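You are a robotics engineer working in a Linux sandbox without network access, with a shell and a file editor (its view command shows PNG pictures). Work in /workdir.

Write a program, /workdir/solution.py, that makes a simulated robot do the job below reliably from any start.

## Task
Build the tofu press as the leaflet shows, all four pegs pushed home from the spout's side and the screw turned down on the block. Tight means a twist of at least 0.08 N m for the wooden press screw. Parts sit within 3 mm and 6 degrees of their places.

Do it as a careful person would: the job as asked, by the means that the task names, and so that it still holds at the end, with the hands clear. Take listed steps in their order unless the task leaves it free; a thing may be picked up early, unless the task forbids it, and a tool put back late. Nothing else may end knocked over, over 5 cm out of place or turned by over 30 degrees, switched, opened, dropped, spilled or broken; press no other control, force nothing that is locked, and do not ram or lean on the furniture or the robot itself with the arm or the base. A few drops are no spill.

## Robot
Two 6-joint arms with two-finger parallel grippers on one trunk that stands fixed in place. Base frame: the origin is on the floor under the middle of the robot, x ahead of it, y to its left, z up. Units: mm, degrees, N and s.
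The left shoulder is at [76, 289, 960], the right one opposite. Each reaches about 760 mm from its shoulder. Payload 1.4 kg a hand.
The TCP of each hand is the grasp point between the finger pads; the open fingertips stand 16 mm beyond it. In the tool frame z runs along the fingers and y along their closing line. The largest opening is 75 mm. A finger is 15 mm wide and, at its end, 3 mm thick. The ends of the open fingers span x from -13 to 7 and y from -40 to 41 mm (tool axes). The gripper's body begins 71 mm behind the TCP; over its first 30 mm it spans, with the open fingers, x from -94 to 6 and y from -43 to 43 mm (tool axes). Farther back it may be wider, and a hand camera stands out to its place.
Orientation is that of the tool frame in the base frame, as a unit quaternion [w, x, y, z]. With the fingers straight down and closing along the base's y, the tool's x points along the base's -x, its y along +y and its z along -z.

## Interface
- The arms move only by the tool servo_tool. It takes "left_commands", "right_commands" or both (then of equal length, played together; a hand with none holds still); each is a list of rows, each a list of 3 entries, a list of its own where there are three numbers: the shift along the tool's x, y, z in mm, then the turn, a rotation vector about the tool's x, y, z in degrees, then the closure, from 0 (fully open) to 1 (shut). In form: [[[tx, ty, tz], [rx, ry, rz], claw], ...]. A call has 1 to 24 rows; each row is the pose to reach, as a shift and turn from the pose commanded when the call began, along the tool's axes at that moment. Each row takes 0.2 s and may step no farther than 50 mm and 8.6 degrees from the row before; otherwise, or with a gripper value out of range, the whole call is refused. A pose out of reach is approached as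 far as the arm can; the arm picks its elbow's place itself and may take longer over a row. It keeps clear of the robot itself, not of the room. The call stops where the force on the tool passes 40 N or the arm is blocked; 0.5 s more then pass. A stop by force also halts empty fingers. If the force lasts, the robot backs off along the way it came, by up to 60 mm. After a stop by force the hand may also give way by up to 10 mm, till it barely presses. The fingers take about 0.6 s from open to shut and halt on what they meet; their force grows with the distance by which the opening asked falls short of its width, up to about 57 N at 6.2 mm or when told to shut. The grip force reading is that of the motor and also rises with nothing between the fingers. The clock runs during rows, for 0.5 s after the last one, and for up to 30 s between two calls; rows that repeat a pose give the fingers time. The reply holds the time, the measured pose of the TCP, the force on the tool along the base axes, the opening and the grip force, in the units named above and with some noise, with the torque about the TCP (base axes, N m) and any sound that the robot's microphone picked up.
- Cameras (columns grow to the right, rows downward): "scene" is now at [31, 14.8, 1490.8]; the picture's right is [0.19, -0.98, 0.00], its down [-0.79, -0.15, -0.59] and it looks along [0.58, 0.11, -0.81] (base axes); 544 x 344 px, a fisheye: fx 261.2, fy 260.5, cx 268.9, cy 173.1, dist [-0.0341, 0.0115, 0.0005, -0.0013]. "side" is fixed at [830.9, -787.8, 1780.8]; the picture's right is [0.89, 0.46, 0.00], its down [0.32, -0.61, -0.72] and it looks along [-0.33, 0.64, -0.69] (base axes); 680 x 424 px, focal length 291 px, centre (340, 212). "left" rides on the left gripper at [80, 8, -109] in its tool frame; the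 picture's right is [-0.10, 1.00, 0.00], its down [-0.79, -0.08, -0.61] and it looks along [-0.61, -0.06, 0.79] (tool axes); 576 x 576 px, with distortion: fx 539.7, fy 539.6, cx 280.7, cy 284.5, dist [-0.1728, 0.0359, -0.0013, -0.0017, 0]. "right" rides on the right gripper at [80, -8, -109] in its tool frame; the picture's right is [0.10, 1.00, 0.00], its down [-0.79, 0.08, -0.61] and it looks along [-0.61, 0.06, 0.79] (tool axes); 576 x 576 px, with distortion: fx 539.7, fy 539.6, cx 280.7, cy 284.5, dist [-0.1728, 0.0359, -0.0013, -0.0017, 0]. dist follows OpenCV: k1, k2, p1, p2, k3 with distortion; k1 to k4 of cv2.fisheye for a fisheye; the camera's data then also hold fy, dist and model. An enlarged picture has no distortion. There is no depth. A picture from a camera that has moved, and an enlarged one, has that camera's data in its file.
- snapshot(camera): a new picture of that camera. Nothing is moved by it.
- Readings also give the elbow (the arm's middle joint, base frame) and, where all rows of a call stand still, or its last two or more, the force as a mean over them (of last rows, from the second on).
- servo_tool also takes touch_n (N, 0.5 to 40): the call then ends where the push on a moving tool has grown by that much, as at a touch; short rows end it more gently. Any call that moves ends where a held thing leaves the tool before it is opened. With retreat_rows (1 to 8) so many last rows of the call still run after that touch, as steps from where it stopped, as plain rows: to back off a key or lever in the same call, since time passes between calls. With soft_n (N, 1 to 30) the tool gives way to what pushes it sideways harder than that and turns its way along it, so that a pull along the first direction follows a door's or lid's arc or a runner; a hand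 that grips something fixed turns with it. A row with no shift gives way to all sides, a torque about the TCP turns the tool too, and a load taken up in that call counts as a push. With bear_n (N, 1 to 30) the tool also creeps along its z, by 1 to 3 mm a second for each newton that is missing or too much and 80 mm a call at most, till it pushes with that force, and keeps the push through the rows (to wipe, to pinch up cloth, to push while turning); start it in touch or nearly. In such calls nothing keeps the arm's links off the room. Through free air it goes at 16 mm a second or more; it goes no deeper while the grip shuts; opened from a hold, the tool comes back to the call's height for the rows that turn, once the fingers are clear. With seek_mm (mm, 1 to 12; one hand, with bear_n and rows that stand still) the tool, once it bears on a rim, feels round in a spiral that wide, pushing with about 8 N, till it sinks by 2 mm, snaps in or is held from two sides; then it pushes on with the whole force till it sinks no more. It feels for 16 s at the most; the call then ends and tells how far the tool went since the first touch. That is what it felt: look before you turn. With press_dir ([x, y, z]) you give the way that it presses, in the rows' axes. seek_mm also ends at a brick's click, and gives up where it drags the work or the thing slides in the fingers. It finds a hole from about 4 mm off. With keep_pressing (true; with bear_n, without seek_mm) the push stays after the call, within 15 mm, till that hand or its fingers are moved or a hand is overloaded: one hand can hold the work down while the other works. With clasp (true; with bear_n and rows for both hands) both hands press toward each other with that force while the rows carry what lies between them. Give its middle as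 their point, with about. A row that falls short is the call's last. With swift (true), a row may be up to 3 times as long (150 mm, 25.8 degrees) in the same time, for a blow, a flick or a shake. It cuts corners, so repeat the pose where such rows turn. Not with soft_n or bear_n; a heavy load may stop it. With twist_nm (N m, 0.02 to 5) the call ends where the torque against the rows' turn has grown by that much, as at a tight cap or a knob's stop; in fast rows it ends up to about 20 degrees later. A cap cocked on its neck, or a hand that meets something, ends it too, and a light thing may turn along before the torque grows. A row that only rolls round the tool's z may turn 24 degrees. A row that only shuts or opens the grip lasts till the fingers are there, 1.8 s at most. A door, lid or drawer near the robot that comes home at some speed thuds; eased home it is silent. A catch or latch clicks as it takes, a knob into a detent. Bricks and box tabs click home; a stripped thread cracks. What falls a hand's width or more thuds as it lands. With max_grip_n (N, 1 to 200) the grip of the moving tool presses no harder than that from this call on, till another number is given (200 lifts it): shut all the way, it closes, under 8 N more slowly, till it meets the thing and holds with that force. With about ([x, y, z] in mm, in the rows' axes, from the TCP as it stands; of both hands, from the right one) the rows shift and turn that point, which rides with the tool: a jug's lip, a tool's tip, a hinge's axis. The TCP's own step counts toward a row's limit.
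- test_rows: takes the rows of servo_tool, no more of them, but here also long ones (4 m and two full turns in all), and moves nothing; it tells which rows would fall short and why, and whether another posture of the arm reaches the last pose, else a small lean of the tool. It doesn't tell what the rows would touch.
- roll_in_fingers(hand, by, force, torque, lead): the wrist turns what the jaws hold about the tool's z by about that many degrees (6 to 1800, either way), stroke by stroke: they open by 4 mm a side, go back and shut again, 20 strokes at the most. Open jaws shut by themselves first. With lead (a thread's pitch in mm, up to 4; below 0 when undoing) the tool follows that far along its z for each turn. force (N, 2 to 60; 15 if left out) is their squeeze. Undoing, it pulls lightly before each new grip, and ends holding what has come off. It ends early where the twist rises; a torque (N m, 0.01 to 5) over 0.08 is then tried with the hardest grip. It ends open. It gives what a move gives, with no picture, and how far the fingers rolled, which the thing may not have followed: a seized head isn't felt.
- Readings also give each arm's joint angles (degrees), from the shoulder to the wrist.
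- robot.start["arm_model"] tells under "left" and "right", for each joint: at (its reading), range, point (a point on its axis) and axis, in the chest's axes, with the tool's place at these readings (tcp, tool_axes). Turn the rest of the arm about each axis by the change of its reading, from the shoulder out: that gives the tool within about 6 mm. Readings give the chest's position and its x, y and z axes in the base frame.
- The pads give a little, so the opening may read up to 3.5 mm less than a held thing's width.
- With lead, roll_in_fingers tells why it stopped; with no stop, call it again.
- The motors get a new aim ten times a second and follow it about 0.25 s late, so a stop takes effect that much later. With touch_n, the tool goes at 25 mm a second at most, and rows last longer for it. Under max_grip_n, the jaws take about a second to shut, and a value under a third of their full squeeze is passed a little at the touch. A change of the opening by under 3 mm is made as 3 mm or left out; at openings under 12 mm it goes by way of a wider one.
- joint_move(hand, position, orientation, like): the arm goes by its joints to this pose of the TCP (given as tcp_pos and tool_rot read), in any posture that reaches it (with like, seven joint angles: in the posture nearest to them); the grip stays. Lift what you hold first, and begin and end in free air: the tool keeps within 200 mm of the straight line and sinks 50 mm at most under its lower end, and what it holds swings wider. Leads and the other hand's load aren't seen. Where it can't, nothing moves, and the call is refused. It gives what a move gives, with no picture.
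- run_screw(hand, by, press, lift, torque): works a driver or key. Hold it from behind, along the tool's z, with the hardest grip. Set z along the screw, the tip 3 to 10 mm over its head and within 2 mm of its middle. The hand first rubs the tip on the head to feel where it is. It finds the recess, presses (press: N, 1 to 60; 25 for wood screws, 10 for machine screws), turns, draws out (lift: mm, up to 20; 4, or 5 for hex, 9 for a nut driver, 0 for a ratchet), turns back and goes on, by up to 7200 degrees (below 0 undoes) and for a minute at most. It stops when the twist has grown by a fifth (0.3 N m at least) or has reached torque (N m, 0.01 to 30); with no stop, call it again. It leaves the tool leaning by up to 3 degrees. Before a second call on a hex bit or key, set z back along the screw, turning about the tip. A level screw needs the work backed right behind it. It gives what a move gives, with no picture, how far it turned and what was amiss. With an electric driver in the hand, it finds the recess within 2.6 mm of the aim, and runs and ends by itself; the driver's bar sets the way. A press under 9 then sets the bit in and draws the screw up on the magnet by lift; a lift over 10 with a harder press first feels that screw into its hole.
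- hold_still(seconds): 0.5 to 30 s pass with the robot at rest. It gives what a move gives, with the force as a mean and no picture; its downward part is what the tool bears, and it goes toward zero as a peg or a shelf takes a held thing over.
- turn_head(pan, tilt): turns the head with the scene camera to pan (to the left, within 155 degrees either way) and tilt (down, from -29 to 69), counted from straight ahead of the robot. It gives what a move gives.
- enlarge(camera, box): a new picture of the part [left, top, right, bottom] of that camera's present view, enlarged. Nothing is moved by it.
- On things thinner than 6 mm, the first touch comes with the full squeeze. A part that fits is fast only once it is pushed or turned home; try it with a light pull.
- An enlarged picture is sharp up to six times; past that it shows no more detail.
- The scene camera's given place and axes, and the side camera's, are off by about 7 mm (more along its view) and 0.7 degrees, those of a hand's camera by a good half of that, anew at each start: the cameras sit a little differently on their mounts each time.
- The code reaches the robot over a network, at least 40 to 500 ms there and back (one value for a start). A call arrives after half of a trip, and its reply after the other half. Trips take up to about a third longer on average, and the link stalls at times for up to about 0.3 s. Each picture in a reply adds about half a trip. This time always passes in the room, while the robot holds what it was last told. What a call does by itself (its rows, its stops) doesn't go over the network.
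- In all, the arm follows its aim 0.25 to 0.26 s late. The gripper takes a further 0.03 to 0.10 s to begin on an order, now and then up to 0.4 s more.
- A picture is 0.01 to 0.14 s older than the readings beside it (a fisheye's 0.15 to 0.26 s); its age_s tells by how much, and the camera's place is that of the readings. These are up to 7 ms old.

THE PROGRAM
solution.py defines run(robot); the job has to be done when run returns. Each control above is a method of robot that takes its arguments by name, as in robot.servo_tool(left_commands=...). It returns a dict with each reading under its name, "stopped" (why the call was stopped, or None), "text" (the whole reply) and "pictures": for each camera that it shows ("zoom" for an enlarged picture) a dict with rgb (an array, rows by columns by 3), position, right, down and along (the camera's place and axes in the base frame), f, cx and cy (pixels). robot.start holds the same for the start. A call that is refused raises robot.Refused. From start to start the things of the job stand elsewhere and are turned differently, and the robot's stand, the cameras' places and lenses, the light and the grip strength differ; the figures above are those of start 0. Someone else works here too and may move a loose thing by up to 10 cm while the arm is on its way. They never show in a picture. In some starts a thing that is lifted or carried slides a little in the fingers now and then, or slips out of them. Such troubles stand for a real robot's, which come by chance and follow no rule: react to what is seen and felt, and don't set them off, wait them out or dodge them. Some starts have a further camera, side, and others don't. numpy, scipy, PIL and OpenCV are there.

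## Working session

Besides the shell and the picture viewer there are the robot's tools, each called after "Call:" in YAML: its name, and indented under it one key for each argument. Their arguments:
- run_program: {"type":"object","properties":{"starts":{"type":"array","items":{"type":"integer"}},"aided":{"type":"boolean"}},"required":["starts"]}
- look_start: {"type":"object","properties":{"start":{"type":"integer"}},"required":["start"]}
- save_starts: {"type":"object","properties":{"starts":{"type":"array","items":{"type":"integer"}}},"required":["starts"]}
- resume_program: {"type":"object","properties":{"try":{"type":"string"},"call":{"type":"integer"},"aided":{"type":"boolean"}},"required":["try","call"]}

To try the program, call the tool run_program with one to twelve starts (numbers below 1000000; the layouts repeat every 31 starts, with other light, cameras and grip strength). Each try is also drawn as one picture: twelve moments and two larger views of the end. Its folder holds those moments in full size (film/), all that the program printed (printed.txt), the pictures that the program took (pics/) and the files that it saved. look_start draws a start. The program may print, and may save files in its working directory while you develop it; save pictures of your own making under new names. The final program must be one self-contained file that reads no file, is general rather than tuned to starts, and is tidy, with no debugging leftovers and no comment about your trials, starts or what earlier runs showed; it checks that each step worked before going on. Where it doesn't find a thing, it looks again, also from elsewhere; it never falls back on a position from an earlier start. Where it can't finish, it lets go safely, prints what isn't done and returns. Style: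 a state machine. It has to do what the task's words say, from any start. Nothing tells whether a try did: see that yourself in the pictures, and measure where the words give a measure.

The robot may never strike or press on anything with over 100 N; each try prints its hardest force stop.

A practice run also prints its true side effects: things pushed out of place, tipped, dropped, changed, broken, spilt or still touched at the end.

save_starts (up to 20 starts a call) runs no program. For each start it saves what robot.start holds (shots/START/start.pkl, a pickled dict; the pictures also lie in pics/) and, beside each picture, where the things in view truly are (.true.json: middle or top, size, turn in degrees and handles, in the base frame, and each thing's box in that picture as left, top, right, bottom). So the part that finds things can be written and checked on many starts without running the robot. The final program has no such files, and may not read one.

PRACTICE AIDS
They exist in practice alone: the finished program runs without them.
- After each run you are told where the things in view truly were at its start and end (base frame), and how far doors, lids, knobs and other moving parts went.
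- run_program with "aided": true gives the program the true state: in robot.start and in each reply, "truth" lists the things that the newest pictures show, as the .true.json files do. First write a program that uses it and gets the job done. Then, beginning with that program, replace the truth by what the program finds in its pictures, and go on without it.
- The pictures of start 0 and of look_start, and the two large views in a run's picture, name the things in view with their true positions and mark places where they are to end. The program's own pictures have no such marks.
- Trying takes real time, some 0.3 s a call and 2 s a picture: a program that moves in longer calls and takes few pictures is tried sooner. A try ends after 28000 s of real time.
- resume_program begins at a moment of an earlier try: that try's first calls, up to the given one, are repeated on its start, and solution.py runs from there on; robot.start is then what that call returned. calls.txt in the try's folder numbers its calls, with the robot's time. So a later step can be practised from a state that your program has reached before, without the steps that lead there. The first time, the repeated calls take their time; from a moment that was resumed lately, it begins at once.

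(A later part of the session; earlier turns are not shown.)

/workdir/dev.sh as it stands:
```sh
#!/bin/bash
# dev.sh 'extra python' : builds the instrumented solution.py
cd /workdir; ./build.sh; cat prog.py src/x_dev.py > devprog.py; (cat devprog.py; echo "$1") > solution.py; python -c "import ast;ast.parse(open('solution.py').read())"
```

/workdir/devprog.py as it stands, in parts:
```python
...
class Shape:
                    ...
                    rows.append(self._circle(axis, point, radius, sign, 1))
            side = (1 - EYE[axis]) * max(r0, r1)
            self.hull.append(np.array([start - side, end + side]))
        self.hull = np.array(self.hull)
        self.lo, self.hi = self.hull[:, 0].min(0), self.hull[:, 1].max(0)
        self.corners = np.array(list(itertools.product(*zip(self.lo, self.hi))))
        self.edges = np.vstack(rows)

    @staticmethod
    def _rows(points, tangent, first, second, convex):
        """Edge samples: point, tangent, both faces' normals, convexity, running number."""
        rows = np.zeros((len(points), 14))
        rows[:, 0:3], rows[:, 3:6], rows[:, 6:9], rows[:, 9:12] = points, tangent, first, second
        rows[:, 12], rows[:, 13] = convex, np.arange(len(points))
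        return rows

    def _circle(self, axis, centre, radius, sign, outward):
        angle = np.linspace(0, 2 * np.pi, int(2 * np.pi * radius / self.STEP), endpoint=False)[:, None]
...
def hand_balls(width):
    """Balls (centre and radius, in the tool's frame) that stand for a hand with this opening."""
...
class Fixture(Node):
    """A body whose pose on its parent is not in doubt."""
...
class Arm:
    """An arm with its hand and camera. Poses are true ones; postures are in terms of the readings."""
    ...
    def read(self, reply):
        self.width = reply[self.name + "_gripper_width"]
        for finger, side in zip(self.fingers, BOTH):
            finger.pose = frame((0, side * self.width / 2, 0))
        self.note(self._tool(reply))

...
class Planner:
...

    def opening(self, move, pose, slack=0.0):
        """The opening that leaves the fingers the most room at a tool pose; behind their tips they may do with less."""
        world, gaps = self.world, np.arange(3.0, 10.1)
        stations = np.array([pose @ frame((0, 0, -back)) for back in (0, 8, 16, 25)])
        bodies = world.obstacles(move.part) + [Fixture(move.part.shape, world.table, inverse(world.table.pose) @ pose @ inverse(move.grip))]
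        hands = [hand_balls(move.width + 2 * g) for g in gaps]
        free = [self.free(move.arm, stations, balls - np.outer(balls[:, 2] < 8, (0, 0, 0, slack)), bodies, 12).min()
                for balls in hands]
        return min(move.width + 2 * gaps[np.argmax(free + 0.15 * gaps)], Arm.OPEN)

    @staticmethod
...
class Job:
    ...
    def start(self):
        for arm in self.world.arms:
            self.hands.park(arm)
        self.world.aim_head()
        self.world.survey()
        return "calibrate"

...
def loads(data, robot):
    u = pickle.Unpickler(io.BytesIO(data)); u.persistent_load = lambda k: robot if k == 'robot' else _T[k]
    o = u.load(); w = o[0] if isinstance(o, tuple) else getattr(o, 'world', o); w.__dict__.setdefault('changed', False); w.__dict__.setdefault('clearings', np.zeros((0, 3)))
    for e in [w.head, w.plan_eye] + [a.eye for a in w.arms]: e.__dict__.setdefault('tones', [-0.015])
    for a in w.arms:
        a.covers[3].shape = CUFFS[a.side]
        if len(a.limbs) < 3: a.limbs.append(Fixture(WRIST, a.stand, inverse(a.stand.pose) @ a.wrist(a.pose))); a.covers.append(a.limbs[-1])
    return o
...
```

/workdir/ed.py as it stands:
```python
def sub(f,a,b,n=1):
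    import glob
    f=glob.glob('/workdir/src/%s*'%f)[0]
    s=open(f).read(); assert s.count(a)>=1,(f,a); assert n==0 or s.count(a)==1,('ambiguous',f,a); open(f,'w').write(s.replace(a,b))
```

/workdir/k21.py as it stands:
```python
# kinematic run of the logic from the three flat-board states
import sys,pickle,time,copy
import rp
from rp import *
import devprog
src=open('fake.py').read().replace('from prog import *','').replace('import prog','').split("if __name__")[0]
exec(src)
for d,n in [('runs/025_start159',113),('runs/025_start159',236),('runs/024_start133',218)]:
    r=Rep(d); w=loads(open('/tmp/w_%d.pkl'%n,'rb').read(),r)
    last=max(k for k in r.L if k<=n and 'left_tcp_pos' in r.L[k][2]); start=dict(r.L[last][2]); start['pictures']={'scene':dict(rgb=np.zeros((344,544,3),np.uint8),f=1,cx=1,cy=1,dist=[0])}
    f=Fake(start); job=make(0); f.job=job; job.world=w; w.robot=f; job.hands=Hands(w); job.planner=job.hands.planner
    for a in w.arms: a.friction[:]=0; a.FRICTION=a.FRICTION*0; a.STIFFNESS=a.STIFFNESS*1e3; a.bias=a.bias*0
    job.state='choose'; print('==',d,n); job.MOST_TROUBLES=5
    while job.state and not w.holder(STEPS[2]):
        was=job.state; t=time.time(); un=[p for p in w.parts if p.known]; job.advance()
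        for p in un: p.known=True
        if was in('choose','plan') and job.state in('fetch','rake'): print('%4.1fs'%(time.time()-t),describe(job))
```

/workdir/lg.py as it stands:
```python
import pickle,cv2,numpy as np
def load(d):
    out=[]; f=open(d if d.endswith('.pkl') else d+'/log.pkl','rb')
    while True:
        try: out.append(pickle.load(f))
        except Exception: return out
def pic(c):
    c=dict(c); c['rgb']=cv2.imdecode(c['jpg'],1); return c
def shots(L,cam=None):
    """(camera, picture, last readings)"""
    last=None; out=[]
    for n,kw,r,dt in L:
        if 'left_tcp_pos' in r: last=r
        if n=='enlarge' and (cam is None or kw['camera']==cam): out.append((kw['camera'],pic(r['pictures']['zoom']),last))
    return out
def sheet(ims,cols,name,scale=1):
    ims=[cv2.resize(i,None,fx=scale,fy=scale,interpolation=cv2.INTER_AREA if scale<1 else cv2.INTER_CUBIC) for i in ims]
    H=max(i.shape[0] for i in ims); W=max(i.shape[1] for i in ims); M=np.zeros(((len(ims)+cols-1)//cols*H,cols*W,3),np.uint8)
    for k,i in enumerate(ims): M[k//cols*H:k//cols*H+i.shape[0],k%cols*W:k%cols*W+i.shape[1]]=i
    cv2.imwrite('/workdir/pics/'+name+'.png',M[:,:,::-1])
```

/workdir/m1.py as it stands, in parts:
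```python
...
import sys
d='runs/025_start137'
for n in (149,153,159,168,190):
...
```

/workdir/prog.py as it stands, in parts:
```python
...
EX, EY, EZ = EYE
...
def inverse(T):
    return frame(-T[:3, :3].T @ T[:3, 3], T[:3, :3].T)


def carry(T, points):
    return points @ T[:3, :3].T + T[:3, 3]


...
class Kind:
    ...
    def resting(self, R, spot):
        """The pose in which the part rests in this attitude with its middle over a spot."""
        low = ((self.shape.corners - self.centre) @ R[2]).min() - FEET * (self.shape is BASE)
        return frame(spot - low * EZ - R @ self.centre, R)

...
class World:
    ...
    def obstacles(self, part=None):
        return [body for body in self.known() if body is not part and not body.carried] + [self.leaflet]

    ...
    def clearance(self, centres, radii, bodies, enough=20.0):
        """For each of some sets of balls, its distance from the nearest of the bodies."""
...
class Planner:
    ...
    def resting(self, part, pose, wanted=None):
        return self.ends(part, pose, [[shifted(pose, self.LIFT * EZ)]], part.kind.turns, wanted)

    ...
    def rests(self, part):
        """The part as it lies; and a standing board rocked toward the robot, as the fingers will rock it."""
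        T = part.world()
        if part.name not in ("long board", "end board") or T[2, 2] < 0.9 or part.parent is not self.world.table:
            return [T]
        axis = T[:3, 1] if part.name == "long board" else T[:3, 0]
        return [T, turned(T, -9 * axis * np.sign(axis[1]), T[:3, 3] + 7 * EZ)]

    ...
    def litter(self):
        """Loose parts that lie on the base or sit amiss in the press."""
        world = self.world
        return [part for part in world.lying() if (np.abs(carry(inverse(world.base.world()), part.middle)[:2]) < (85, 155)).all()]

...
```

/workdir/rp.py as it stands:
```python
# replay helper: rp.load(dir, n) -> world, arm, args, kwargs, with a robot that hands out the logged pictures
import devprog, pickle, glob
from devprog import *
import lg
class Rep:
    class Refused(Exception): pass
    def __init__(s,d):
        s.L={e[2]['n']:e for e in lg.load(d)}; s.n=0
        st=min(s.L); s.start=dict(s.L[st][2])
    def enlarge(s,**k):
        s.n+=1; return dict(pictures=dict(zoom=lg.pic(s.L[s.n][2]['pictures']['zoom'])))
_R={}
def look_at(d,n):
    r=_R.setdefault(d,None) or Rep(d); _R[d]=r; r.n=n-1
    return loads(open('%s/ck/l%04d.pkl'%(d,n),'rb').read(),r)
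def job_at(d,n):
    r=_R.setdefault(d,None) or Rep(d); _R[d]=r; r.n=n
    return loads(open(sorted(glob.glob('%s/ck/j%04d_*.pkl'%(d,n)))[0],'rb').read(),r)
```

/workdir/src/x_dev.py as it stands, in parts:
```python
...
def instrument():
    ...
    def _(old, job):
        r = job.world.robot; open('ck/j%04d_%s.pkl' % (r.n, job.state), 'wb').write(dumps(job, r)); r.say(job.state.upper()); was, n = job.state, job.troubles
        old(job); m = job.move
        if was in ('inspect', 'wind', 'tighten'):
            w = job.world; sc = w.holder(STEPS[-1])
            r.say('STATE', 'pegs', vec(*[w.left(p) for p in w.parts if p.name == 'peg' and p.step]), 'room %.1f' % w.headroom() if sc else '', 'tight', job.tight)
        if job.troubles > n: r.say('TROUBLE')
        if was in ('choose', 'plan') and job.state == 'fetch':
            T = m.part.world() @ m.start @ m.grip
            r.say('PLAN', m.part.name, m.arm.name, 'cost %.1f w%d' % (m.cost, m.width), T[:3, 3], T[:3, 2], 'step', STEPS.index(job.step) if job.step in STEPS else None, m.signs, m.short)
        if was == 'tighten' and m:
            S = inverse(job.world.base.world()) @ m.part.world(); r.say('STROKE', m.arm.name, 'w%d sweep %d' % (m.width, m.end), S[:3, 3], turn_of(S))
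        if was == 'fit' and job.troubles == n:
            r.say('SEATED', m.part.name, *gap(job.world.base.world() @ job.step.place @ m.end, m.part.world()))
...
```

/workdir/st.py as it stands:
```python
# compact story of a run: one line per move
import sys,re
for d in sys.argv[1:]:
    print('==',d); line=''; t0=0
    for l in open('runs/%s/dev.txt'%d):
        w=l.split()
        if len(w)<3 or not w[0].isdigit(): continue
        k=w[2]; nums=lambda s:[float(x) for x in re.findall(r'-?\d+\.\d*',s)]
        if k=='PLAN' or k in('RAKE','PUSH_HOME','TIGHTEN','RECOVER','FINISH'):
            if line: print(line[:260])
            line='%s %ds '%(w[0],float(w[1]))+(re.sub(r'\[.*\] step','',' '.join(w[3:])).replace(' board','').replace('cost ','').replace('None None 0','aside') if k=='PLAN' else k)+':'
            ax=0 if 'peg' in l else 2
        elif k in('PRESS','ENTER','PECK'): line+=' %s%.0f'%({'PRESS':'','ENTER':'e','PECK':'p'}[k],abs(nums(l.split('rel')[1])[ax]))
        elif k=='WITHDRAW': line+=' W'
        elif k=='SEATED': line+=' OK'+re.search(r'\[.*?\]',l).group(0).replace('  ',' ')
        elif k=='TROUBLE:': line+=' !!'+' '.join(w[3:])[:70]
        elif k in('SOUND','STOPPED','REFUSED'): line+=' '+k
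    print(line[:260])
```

```bash
cd /workdir; cat > /tmp/e.py <<'E'
from ed import sub
sub('60','''        """The arm and the tool's pose with which to rake a part nearer, and by how much."""
        world, T, best = self.world, part.world(), (0, None)
        if len(self.rests(part)) > 1 or np.isfinite(self.resting(part, T).costs).any():
            return None
''','''        """The arm and the tool's pose with which to rake a part nearer, and by how much. A part on the base stays on it."""
        world, T, best, fallen = self.world, part.world(), (0, None), part in self.litter()
        if len(self.rests(part)) > 1 or not fallen and np.isfinite(self.resting(part, T).costs).any():
            return None
        others = [body for body in world.obstacles(part) if body not in world.trays + [world.base] * fallen]
''')
sub('60','''            others = [body for body in world.obstacles(part) if body not in world.trays]
            inland = (ghost[..., 0] - np.polyval(world.edge, ghost[..., 1])).min(1) > 40
''','''            inland = (ghost[..., 0] - np.polyval(world.edge, ghost[..., 1])).min(1) > 40
            if fallen:
                inland = carry(inverse(world.base.world()), ghost)[..., 0].min(1) > -90
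                inland &= world.clearance(ghost + 10 * EZ, part.kind.balls[:, 3], [world.base]) > -2
''')
E
PYTHONPATH=. python /tmp/e.py; grep -n "def carry" -A4 src/10*; ./dev.sh 'STOP = lambda job: job.troubles >= 9'; python k21.py 2>&1 | cut -c1-170
```

```text
44:def carry(T, points):
45-    return points @ T[:3, :3].T + T[:3, 3]
46-
47-
48-def shifted(T, v):
== runs/025_start159 113
26.5s RAKE left long board at [484.7  21.6 776.9] pull [-75.7   6.7  -0. ]
plan: the long board is out of reach
plan: the long board is out of reach
 3.3s long board right cost  6.7 w17 from [380. -56. 784.] z[ 0.8 -0.1 -0.6] room 47 to [ 506. -483.  805.] z[ 0.3  0.6 -0.8] room 26 ASIDE
 0.2s long board right cost  0.3 w12 from [ 584. -520.  794.] z[ 0.6 -0.3 -0.8] room 65 to [512.  17. 815.] z[ 0.   0.6 -0.8] room 41 short 0
 0.1s long board left  cost  1.3 w17 from [659. 248. 804.] z[ 0.5  0.  -0.9] room 23 to [415. -65. 818.] z[ 0.5 -0.  -0.9] room 55 short 0
 0.5s end board  left  cost  0.8 w12 from [494. 361. 795.] z[-0.   0.3 -0.9] room 34 to [444. -51. 817.] z[ 0.3 -0.  -0.9] room 40 short 0
== runs/025_start159 236
 3.1s long board right cost  0.5 w12 from [512.  18. 816.] z[ 0.   0.6 -0.8] room 40 to [ 596. -520.  794.] z[ 0.6 -0.3 -0.8] room 60 ASIDE
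20.2s RAKE left long board at [457.6  23.4 777.4] pull [-45.9   3.   -0. ]
plan: the long board is out of reach
plan: the long board is out of reach
 3.1s long board left  cost  7.4 w17 from [384. -58. 785.] z[ 0.8 -0.1 -0.6] room 45 to [426. 493. 806.] z[ 0.   0.6 -0.8] room 15 ASIDE
 0.3s long board left  cost  0.3 w12 from [514. 500. 794.] z[ 0.5  0.  -0.9] room 69 to [512.  17. 815.] z[-0.  -0.5 -0.9] room 38 short 0
 0.1s long board right cost  0.3 w12 from [ 597. -520.  794.] z[ 0.4 -0.2 -0.9] room 30 to [420.  22. 815.] z[ 0.   0.5 -0.9] room 55 short 0
 0.2s end board  left  cost  0.8 w12 from [496. 362. 795.] z[-0.   0.3 -0.9] room 33 to [445. -50. 817.] z[ 0.3 -0.  -0.9] room 40 short 0
== runs/024_start133 218
 3.3s long board right cost  0.5 w12 from [420. -62. 811.] z[-0.   0.3 -0.9] room 48 to [ 500. -568.  790.] z[ 0.3 -0.2 -0.9] room 49 ASIDE
19.5s RAKE right long board at [481.9 -61.1 773. ] pull [-75.9  -2.9   0. ]
plan: the long board is out of reach
plan: the long board is out of reach
 2.8s long board left  cost  8.8 w17 from [379.  21. 777.] z[ 0.9  0.  -0.3] room 35 to [471. 460. 803.] z[ 0.2 -0.3 -0.9] room 28 ASIDE
 0.2s long board right cost  0.3 w12 from [ 501. -568.  790.] z[ 0.3 -0.2 -0.9] room 49 to [511. -59. 811.] z[-0.   0.3 -0.9] room 29 short 0
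 0.1s long board left  cost  0.3 w12 from [548. 500. 790.] z[ 0.4  0.3 -0.9] room 55 to [419. -62. 811.] z[ 0.  -0.5 -0.9] room 44 short 0
 3.0s end board  left  cost  6.7 w12 from [440. 506. 784.] z[ 0.1  0.2 -1. ] room 40 to [440. 524. 784.] z[ 0.2 -0.1 -1. ] room 35 ASIDE
 0.1s end board  left  cost  6.5 w12 from [451. 518. 787.] z[ 0.8 -0.4 -0.5] room 33 to [ 480. -131.  816.] z[ 0.9  0.  -0.5] room 34 short 0
```

```bash
cd /workdir; rm -rf src_bak9; cp -r src src_bak9; ls runs/025_start159/ck | grep '^j' | tr '\n' ' '; ./dev.sh "RESUME='/workdir/runs/025_start159/ck/j0104_recover.pkl'
STOP = lambda job: job.troubles >= 9 or job.world.holder(STEPS[1]) is not None"; sed -n 100,108p runs/025_start159/calls.txt | cut -c1-120
```

```text
j0000_start.pkl j0008_calibrate.pkl j0021_choose.pkl j0021_fetch.pkl j0030_lay_down.pkl j0039_choose.pkl j0039_fetch.pkl j0051_lay_down.pkl j0059_choose.pkl j0059_fetch.pkl j0071_lay_down.pkl j0079_choose.pkl j0079_fetch.pkl j0087_drag.pkl j0092_choose.pkl j0092_fetch.pkl j0102_fit.pkl j0104_recover.pkl j0113_inspect.pkl j0115_choose.pkl j0115_fetch.pkl j0125_fit.pkl j0181_put_down.pkl j0181_recover.pkl j0190_recover.pkl j0197_inspect.pkl j0199_choose.pkl j0199_fetch.pkl j0211_fit.pkl j0229_choose.pkl j0229_recover.pkl j0236_inspect.pkl j0238_choose.pkl j0238_recover.pkl j0242_inspect.pkl j0244_choose.pkl j0244_fetch.pkl j0255_recover.pkl j0262_inspect.pkl j0264_choose.pkl j0264_fetch.pkl j0275_recover.pkl j0282_inspect.pkl j0284_choose.pkl j0284_fetch.pkl j0295_recover.pkl j0302_inspect.pkl j0304_choose.pkl j0304_fetch.pkl j0315_recover.pkl j0322_inspect.pkl j0324_choose.pkl j0324_fetch.pkl j0326_choose.pkl j0326_recover.pkl j0333_inspect.pkl j0335_choose.pkl j0335_fetch.pkl 100 194.9 s servo_tool
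101 196.7 s servo_tool
102 196.8 s enlarge
103 201.3 s servo_tool
104 202.1 s joint_move
105 203.1 s servo_tool
106 205.0 s servo_tool
107 210.4 s servo_tool
108 212.2 s servo_tool
```

Call:
resume_program:
  try: "025_start159"
  call: 104

```text
start 159: the program ran to its end; ended at 479 s after 122 calls; force stops 0; side effects: none; picture: runs/028_start159/film.png
truly, at the start (base frame, mm): tofu press base middle [594.0, 14.0, 771.0], turned -93.0 degrees; long side board middle [661.0, 338.0, 781.0], turned -90.0 degrees; long side board middle [606.0, 338.0, 781.0], turned -90.0 degrees; short end board middle [552.0, 384.0, 777.0], turned -90.0 degrees; short end board middle [497.0, 384.0, 777.0], turned -90.0 degrees; slatted drain grate middle [384.0, -101.0, 748.0], turned -109.0 degrees; press lid middle [512.0, -277.0, 776.0], turned -94.0 degrees; round pressure block middle [419.0, 153.0, 753.0], turned 17.0 degrees; press upright middle [656.0, -289.0, 757.0], turned -4.0 degrees; press upright middle [594.0, -285.0, 757.0], turned -4.0 degrees; cross beam middle [512.0, -409.0, 758.0], turned -4.0 degrees; locking peg middle [417.0, 441.0, 755.0], turned -90.0 degrees; locking peg middle [417.0, 397.0, 755.0], turned -90.0 degrees; locking peg middle [417.0, 353.0, 755.0], turned -90.0 degrees; locking peg middle [416.0, 309.0, 755.0], turned -90.0 degrees; wooden press screw middle [423.0, 68.0, 749.0], turned 87.0 degrees
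truly, at the end (base frame, mm): tofu press base middle [456.0, 25.0, 771.0], turned -93.0 degrees; long side board middle [421.0, 27.0, 795.0], turned -93.0 degrees; long side board middle [513.0, 22.0, 795.0], turned -93.0 degrees; short end board middle [552.0, 384.0, 777.0], turned -90.0 degrees; short end board middle [497.0, 384.0, 777.0], turned -90.0 degrees; slatted drain grate middle [427.0, -528.0, 748.0], turned 70.0 degrees; press lid middle [512.0, -277.0, 776.0], turned -94.0 degrees; round pressure block middle [478.0, 251.0, 760.0], turned 56.0 degrees; press upright middle [656.0, -289.0, 757.0], turned -4.0 degrees; press upright middle [594.0, -285.0, 757.0], turned -4.0 degrees; cross beam middle [513.0, -409.0, 758.0], turned -4.0 degrees; locking peg middle [417.0, 441.0, 755.0], turned -90.0 degrees; locking peg middle [417.0, 397.0, 755.0], turned -90.0 degrees; locking peg middle [416.0, 353.0, 755.0], turned -90.0 degrees; locking peg middle [416.0, 309.0, 755.0], turned -90.0 degrees; wooden press screw middle [428.0, -250.0, 756.0], turned -170.0 degrees
plan: the long board is out of reach
plan: the long board is out of reach
fetch: the right hand has met something on its way to the long board
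Not done: end board not fitted, end board not fitted, grate not fitted, lid not fitted, block not fitted, upright not fitted, upright not fitted, peg not fitted, peg not fitted, beam not fitted, peg not fitted, peg not fitted, screw not fitted, screw not tight
steps 2 troubles 4 calls 226 clock 478.6 cpu 119
```

```bash
cd /workdir; python st.py 028_start159 | cut -c1-170; grep -v "  look\|^ *[0-9]* *[0-9.]* *move" runs/028_start159/dev.txt | head -5; awk '/RAKE/,/FIT/' runs/028_start159/dev.txt | cut -c1-190 | head -90
```

```text
== 028_start159
104 202s RECOVER:
115 212s :
115 212s RAKE:
123 260s : !!the long board is out of reach
123 260s RECOVER:
132 293s : !!the long board is out of reach
132 293s RECOVER:
138 293s :
138 293s long right 7.9 w17  aside: !!the right hand has met something on its way to the long board
143 347s RECOVER:
152 355s :
152 355s long right 7.3 w17  aside:
173 398s :
173 398s long right 0.3 w12  0 (-1, -1) 0: e3 0 OK[ 0.1 -0.2 0.3]
199 437s :
199 437s long left 1.3 w17  1 (-1, -1) 0: e2 1 OK[0.1 0.4 0.3]
 104  202.1 RECOVER
 113  212.4   survey 6s missing [] moved []
 113  212.4 INSPECT
 115  212.4 STATE pegs []  tight False
 115  212.4 CHOOSE
 115  212.4 RAKE
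 117  252.1     move l 25 err [1.4 1.6 2.1] [ 0.  -0.1  0.2]  bias [ 0.   0.1 -0.2  0.2 -0.1  0.1] F [ 2.6 -1.4  0.8]  w 47.4
 118  252.1   look left 0.1s base:94 long:92 hand [0.9 1.6 0.1][0.2 0.  0. ] | 
 119  254.0     move l 4 err [-1.3 -0.   0.3] [ 0.1  0.3 -0.1]  bias [-0.   0.1 -0.2  0.  -0.1  0.1] F [-1.5  1.3  0.3]  w 47.4
 120  255.8     move l 5 err [ 0.6 -1.   0.6] [-0.2 -0.1  0. ]  bias [-0.   0.1 -0.1  0.  -0.   0. ] F [ 1.6 -0.8  0.2]  w 47.4
 121  258.4     move l 9 err [-4.8 -0.6 -0. ] [ 0.2  0.7 -0.4] push [-0.8  0.1 -0. ] bias [-0.   0.1 -0.1  0.  -0.   0. ] F [ 2.8 -0.8  0.5]  w 47.4
 122  260.5     move l 7 err [-0.8  0.7 -2.9] [0.  0.4 0. ]  bias [ 0.   0.  -0.2  0.1  0.1  0. ] F [-0.2 -0.9  0.1]  w 47.4
 123  260.5   look left 0.2s right:68 base:86 uprig:72 long:95 hand [ 1.2 -1.   0.5][ 0.1 -0.1  0. ] | 
 123  260.5 CHOOSE
 123  260.5 PLAN
 123  260.5 TROUBLE: the long board is out of reach
 123  260.5 TROUBLE
 123  260.5 RECOVER
 125  288.4     move l 6 err [-1.   0.7 -4.2] [ 0.2  0.5 -0.2]  bias [ 0.   0.  -0.2  0.1  0.1  0. ] F [ 0.3 -0.8  0.5]  w 47.4
 126  293.9     move l 23 err [1.4 0.9 4.1] [ 1.1 -0.8  0.2]  bias [-0.   0.3 -0.1  0.2  0.  -0.1] F [0.5 0.2 0.4]  w 47.4
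 130  293.9   survey 6s missing [] moved []
 130  293.9 INSPECT
 131  293.9   look head 0.2s right:90 base:79 uprig:65 uprig:68 long:93  | 
 132  293.9   look head 0.2s left:87 base:80 long:88 long:80 block:74  | 
 132  293.9 STATE pegs []  tight False
 132  293.9 CHOOSE
 132  293.9 PLAN
 132  293.9 TROUBLE: the long board is out of reach
 132  293.9 TROUBLE
 132  293.9 RECOVER
 136  293.9   survey 7s missing [] moved []
 136  293.9 INSPECT
 137  293.9   look head 0.1s right:90 base:79 uprig:66 uprig:71 long:93  | 
 138  293.9   look head 0.1s left:87 base:80 long:89 long:80 block:75  | 
 138  293.9 STATE pegs []  tight False
 138  293.9 CHOOSE
 138  293.9 PLAN
 138  293.9 PLAN long board right cost 7.9 w17 [375.3 -54.6 785.1] [ 0.6 -0.1 -0.8] step None None 0
 138  293.9 FETCH
 139  343.1     move r 20 err [ 0.4  1.  -2. ] [-0.1  0.   0.2]  bias [-0.  -0.1 -0.2  0.2  0.1  0.2] F [ 0.3 -0.2 -0.4]  w 37.1
 140  343.1   look right 0.2s left:73 right:77 base:77 uprig:79 uprig:85 lid:83 long:85 hand [-1.3 -2.5  0.2][ 0.  0. -0.] | 
 141  345.3     move r 5 err [ 0.1 -0.5 -0.4] [-0.2 -0.4  0. ]  bias [-0.1 -0.1 -0.3  0.4 -0.1  0.2] F [-0.5  0.3  0.5]  w 37.1
 142  345.3   look right 0.2s right:75 base:79 uprig:77 uprig:73 lid:91 long:82 hand [-1.3  0.7  0.2][-0.   0.1  0.2] | 
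 143  347.2     move r 4 err [ 3.6  1.9 13.2] [ 0.1 -1.3 -0.1]  bias [-0.1  0.2 -0.2  0.1 -0.4  0.3] F [-2.  -1.6  5.2]  w 36.7
 143  347.2 TROUBLE: the right hand has met something on its way to the long board
 143  347.2 TROUBLE
 143  347.2 RECOVER
 145  350.2     move r 6 err [ 1.6  0.3 -1.5] [ 0.6 -0.2 -0.3]  bias [-0.1  0.2 -0.2  0.1 -0.4  0.3] F [-0.2 -0.5  0. ]  w 37.1
 146  355.5     move r 20 err [-0.4  0.4 -3.3] [ 0.2 -0.6 -0.6]  bias [ 0.   0.3 -0.5  0.4 -0.2  0.2] F [-0.4 -0.1  0.1]  w 37.1
 150  355.5   survey 4s missing [] moved [('long board', array([14.6, -1.5,  0.4]))]
 150  355.5 INSPECT
 151  355.5   look head 0.1s right:90 base:79 uprig:66 uprig:70 long:91  | 
 152  355.5   look head 0.2s left:87 base:80 long:86 long:80 block:77  | 
 152  355.5 STATE pegs []  tight False
 152  355.5 CHOOSE
 152  355.5 PLAN
 152  355.5 PLAN long board right cost 7.3 w17 [387.9 -56.4 779.9] [ 0.9 -0.1 -0.3] step None None 0
 152  355.5 FETCH
 154  370.8     move r 26 err [-0.4  0.6 -1. ] [ 0.1 -0.1  0.2]  bias [-0.   0.2 -0.5  0.6 -0.1  0.3] F [ 0.5 -0.6 -0.5]  w 37.1
 155  370.8   look right 0.2s right:98 base:76 long:85 hand [-0.2 -0.7  0.1][-0.2  0.  -0.2] | 
 156  372.9     move r 5 err [ 0.6  1.3 -0.9] [-0.3 -0.  -0.2]  bias [-0.1  0.  -0.3  0.4 -0.3  0.3] F [ 0.3  0.2 -1.3]  w 37.1
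 157  372.9   look right 0.1s base:76 long:92 hand [-0.5  1.1  0.3][-0. -0.  0.] | 
 158  374.2     move r 1 err [ 0.1 -0.7 -2.5] [-0.1  0.3  0.3]  bias [-0.  -0.1 -0.3  0.6 -0.1  0.4] F [-0.8  1.2  0.6]  w 37.1
 159  375.8     move r 4 err [ 0.9 -1.6  2.3] [ 0.  -0.5 -0.7]  bias [ 0.  -0.  -0.3  0.7 -0.4  0.3] F [-0.4 -2.3  1.5]  w 36.9
 160  376.8     move r 1 err [ 1.3 -1.7  2.4] [-0.4 -0.7 -0.5]  bias [ 0.  -0.  -0.3  0.8 -0.7  0.5] F [-0.3 -1.3  1.3]  w 36.9
 161  377.8     move r 1 err [ 1.6 -1.7  2.1] [ 0.2 -0.5 -0.7]  bias [ 0.1  0.  -0.3  0.9 -0.9  0.5] F [ 0.3 -1.4  0.5]  w 36.9
 162  378.7   jaws (0,) -> 16.5 hand [-0.   0.2 -0. ][ 0.  0. -0.]
 163  380.5     move r 5 err [-0.7  2.5 -3.4] [0.2 0.4 0.7]  bias [ 0.  -0.2 -0.3  1.1 -0.6  0.5] F [-0.1  0.5 -1. ]  w 16.5
 164  380.5   look right 0.1s base:76 long:71 hand [-0.  -1.2  0.3][-0.   0.  -0.2] | long [ 1.   0.4 -1.7][-0.2  0.1 -0.1]
 164  380.5 LAY_DOWN
 166  391.1     move r 42 err [1.1 2.9 7. ] [ 1.1 -0.4 -0.5]  bias [ 0.   0.  -0.3  0.8 -0.3  0.3] F [-0.9  1.3 -0.4]  w 16.5
 167  391.1   look right 0.1s right:57 beam:64 grate:67 long:78 hand [-2.1 -4.3 -0.9][ 0.2  0.4 -0.3] | long [-1.7 -0.1 -1.8][-0.  -2.1  0.1]
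 168  393.1     move r 5 err [0.8 1.2 1.8] [ 0.6  0.1 -0.3]  bias [ 0.  -0.  -0.1  0.6 -0.2  0.2] F [ 1.2 -0.3 -1.1]  w 16.5
 169  394.7     move r 4 err [0.2 2.6 3.2] [0.5 0.1 0.2]  bias [ 0.  -0.  -0.1  0.6 -0.2  0.2] F [-1.2  1.4 -2.3]  w 16.3
 171  396.7   jaws (np.float64(25.3),) -> 25.3 hand [ 0.1  1.  -0. ][-0.   0.3  0. ]
 172  398.9     move r 6 err [-0.5  3.6 -0.9] [0.7 0.4 0. ]  bias [ 0.  -0.  -0.1  0.6 -0.2  0.2] F [-1.8  1.4 -0.2]  w 25.3
 173  398.9   look right 0.1s right:64 beam:69 grate:76 long:85 hand [ 0.4 -3.1  0.2][-0.1  0.  -0.1] | 
 173  398.9 CHOOSE
 173  398.9 PLAN
 173  398.9 PLAN long board right cost 0.3 w12 [ 583.8 -516.   792.7] [ 0.6 -0.3 -0.8] step 0 (-1, -1) 0
 173  398.9 FETCH
 174  400.7     move r 3 err [-1.4  3.2 -0.5] [ 0.4  0.4 -0.1]  bias [-0.1  0.1 -0.4  0.6 -0.1  0.1] F [-2.4  2.8 -1.1]  w 25.3
 176  407.3     move r 26 err [ 0.6 -0.3  0.6] [0.2 0.4 0. ]  bias [-0.  -0.  -0.1  0.3 -0.1  0.1] F [ 0.7 -0.9  0.1]  w 32.5
 177  407.3   look right 0.1s right:56 beam:88 long:88 hand [-0.1  1.2 -0.8][-0.1  0.2  0.1] | 
 178  408.5     move r 1 err [ 0.2  0.8 -1.3] [ 0.4 -0.1  0. ]  bias [-0.  -0.1 -0.1  0.3  0.  -0. ] F [ 0.1 -0.1  0.1]  w 32.5
 179  408.5   look right 0.1s right:50 beam:88 long:89 hand [ 0.5 -0.3  0.2][-0.1  0.1  0. ] | 
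 180  410.9     move r 7 err [0.6 0.5 1.4] [ 0.1 -0.3  0.3]  bias [-0.   0.  -0.2  0.4  0.1  0. ] F [-0.3 -0.4 -0.2]  w 32.5
 181  411.9   jaws (0,) -> 11.4 hand [ 0.  -0.1 -0.1][-0. -0. -0.]
 182  413.6     move r 5 err [ 1.2 -0.8 -1.1] [-0.1 -0.4 -0.1]  bias [-0.  -0.  -0.2  0.7  0.1 -0. ] F [ 1.1 -1.2 -0.7]  w 11.4
 183  413.6   look right 0.1s right:60 beam:71 long:70 hand [-0.3 -0.4 -0.7][-0.1  0.1  0. ] | 
 183  413.6 FIT
```

View /workdir/runs/028_start159/film.png

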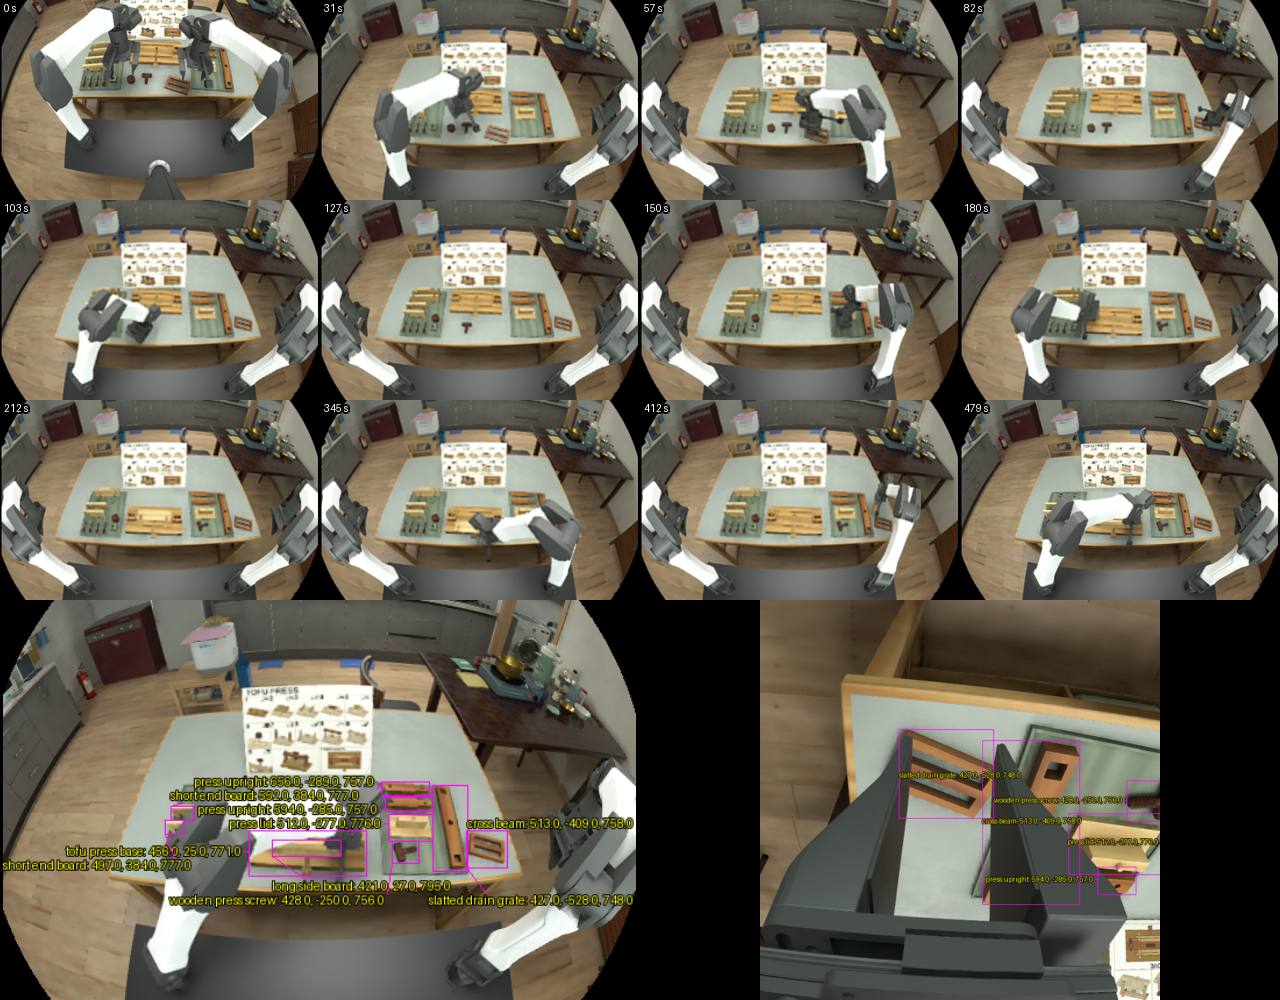

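```bash
cd /workdir; cat > /tmp/e.py <<'E'
from ed import sub
sub('60','''        bodies = world.obstacles(move.part) + [Fixture(move.part.shape, world.table, inverse(world.table.pose) @ pose @ inverse(move.grip))]
        hands = [hand_balls(move.width + 2 * g) for g in gaps]
        free = [self.free(move.arm, stations, balls - np.outer(balls[:, 2] < 8, (0, 0, 0, slack)), bodies, 12).min()
                for balls in hands]
        return min(move.width + 2 * gaps[np.argmax(free + 0.15 * gaps)], Arm.OPEN)
''','''        part, merits = Fixture(move.part.shape, world.table, inverse(world.table.pose) @ pose @ inverse(move.grip)), []
        for balls in (hand_balls(move.width + 2 * g) for g in gaps):
            balls = balls - np.outer(balls[:, 2] < 8, (0, 0, 0, slack))
            own = world.clearance(np.array([carry(T, balls[:, :3]) for T in stations]), balls[:, 3], [part], 12).min()
            merits.append(min(own, self.free(move.arm, stations, balls, world.obstacles(move.part), 12).min()) + 0.5 * min(own, 3))
        return min(move.width + 2 * gaps[np.argmax(merits + 0.15 * gaps)], Arm.OPEN)
''')
E
cp devprog.py olddev.py; PYTHONPATH=. python /tmp/e.py; ./dev.sh 'STOP = lambda job: job.troubles >= 12 or job.world.robot.clock > 3200'; cat > k23.py <<'E'
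from rp import *
import re
src=open('olddev.py').read(); a=src.index('    def opening(self'); b=src.index('    @staticmethod\n    def brink')
import textwrap; ns=dict(globals()); exec(textwrap.dedent(src[a:b]),ns); old=ns['opening']
n=0
for d in ['runs/028_start159','runs/025_start137','runs/025_start138','runs/025_start139']:
    for f in sorted(glob.glob(d+'/ck/j*_fetch.pkl')):
        try: job=loads(open(f,'rb').read(),None)
        except Exception as e: print(e); continue
        m=job.move; T=m.part.world()@m.start@m.grip
        for sl in (3.5,0):
            a,b=old(job.planner,m,T,sl),job.planner.opening(m,T,sl); n+=1
            if a!=b: print(d,f[-15:],m.part.name,m.width,sl,a,b)
print(n)
E
python k23.py
```

```text
runs/028_start159 j0138_fetch.pkl long board 17.3 3.5 37.3 29.3
runs/028_start159 j0138_fetch.pkl long board 17.3 0 35.3 25.3
runs/028_start159 j0152_fetch.pkl long board 17.3 3.5 37.3 29.3
runs/028_start159 j0152_fetch.pkl long board 17.3 0 35.3 25.3
110
```

```bash
cd /workdir; grep -n "PLAN" st.py; sed -i "s/r.say(job.state.upper())/r.say(job.state.upper().replace('PLAN','THINK'))/" src/x_dev.py; ./dev.sh 'STOP = lambda job: job.troubles >= 12 or job.world.robot.clock > 3200'; tail -3 solution.py; timeout 200 python fake.py 23 | tail -30 | cut -c1-140
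```

```text
9:        if k=='PLAN' or k in('RAKE','PUSH_HOME','TIGHTEN','RECOVER','FINISH'):
11:            line='%s %ds '%(w[0],float(w[1]))+(re.sub(r'\[.*\] step','',' '.join(w[3:])).replace(' board','').replace('cost ','').replace('None None 0','aside') if k=='PLAN' else k)+':'
        r.say(traceback.format_exc()); print(traceback.format_exc()[-400:])
    print('steps', sum(p.step is not None for p in job.world.parts), 'troubles', job.troubles, 'calls', r.n, 'clock', r.clock, 'cpu %.0f' % time.process_time())
STOP = lambda job: job.troubles >= 12 or job.world.robot.clock > 3200
=== start 23
 4.4s screw      left  cost  6.6 w57 from [351. -24. 763.] z[-0. -0. -1.] room 38 to [364. 510. 763.] z[ 0.  0. -1.] room 50 ASIDE
 0.7s base       left  cost  1.9 w49 from [550.  40. 792.] z[ 0.6 -0.  -0.8] room 67 to [460.  50. 792.] z[ 0.6  0.  -0.8] room 64 ASIDE
 0.5s long board left  cost  1.3 w12 from [562. 233. 802.] z[ 0.  -0.6 -0.8] room 23 to [508. -74. 816.] z[ 0.  -0.6 -0.8] room 23 short 0
 0.1s long board left  cost  1.3 w17 from [616. 320. 805.] z[ 0.5  0.  -0.9] room 53 to [415.  11. 819.] z[ 0.5  0.  -0.9] room 62 short 0
 0.6s end board  left  cost  3.7 w12 from [506. 277. 796.] z[ 0.  -0.8 -0.6] room 13 to [ 463. -146.  818.] z[ 0.8  0.  -0.6] room 32 short 
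 0.1s end board  left  cost  0.8 w12 from [452. 277. 796.] z[ 0.  -0.3 -0.9] room 29 to [461.  -4. 818.] z[ 0.3  0.  -0.9] room 42 short 0
 0.3s grate      right cost  3.6 w14 from [ 367. -347.  769.] z[-0.  0. -1.] room 45 to [462. -89. 791.] z[-0.  0. -1.] room 30 short 0
 0.3s lid        right cost  0.1 w20 from [ 470. -359.  786.] z[-0.   0.2 -1. ] room 20 to [462. -75. 824.] z[-0.   0.2 -1. ] room 31 short 
 0.3s block      left  cost  1.3 w45 from [529. 481. 766.] z[-0.   0.5 -0.9] room 43 to [460. -70. 861.] z[ 0.2 -0.5 -0.9] room 46 short 0
 0.3s upright    right cost  5.2 w34 from [ 553. -367.  770.] z[-0.   0.2 -1. ] room 16 to [449.  50. 851.] z[ 1.   0.  -0.2] room 34 short 
 0.2s RAKE right upright at [ 615.1 -357.3  759.6] pull [-116.    -2.5    0. ]
 0.1s upright    right cost  3.2 w34 from [ 507. -346.  769.] z[-0.   0.5 -0.9] room 23 to [ 454. -200.  829.] z[ 0.9  0.  -0.5] room 28 sho
 1.1s peg        right cost  6.4 w16 from [344. 197. 771.] z[ 0.3  0.2 -0.9] room 33 to [ 430. -209.  798.] z[ 0.3  0.7 -0.7] room 43 short 
 0.7s peg        left  cost  4.4 w16 from [343. 245. 771.] z[ 0.3  0.  -0.9] room 32 to [425.  59. 798.] z[ 0.4 -0.7 -0.7] room 52 short 12
 0.2s beam       right cost  2.4 w42 from [ 480. -491.  772.] z[ 0.3  0.  -0.9] room 61 to [462. -79. 895.] z[-0.   0.3 -0.9] room 26 short 
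 0.4s peg        left  cost  3.5 w16 from [345. 289. 772.] z[ 0.2  0.  -1. ] room 44 to [ 431. -191.  909.] z[ 0.2 -0.7 -0.7] room 36 short 
 0.2s peg        left  cost  2.5 w16 from [342. 333. 771.] z[ 0.3  0.  -0.9] room 32 to [425.  50. 912.] z[ 0.3  0.  -0.9] room 34 short 0
 0.0s screw      left  cost  3.7 w57 from [363. 515. 761.] z[ 0.1 -0.5 -0.9] room 24 to [453. -72. 936.] z[ 0.8 -0.3 -0.5] room 61 short 0
stroke right 57 90 [ 0.5 -0.4 -0.8] 0.4s
cpu 26 sim 811 looks 179
```

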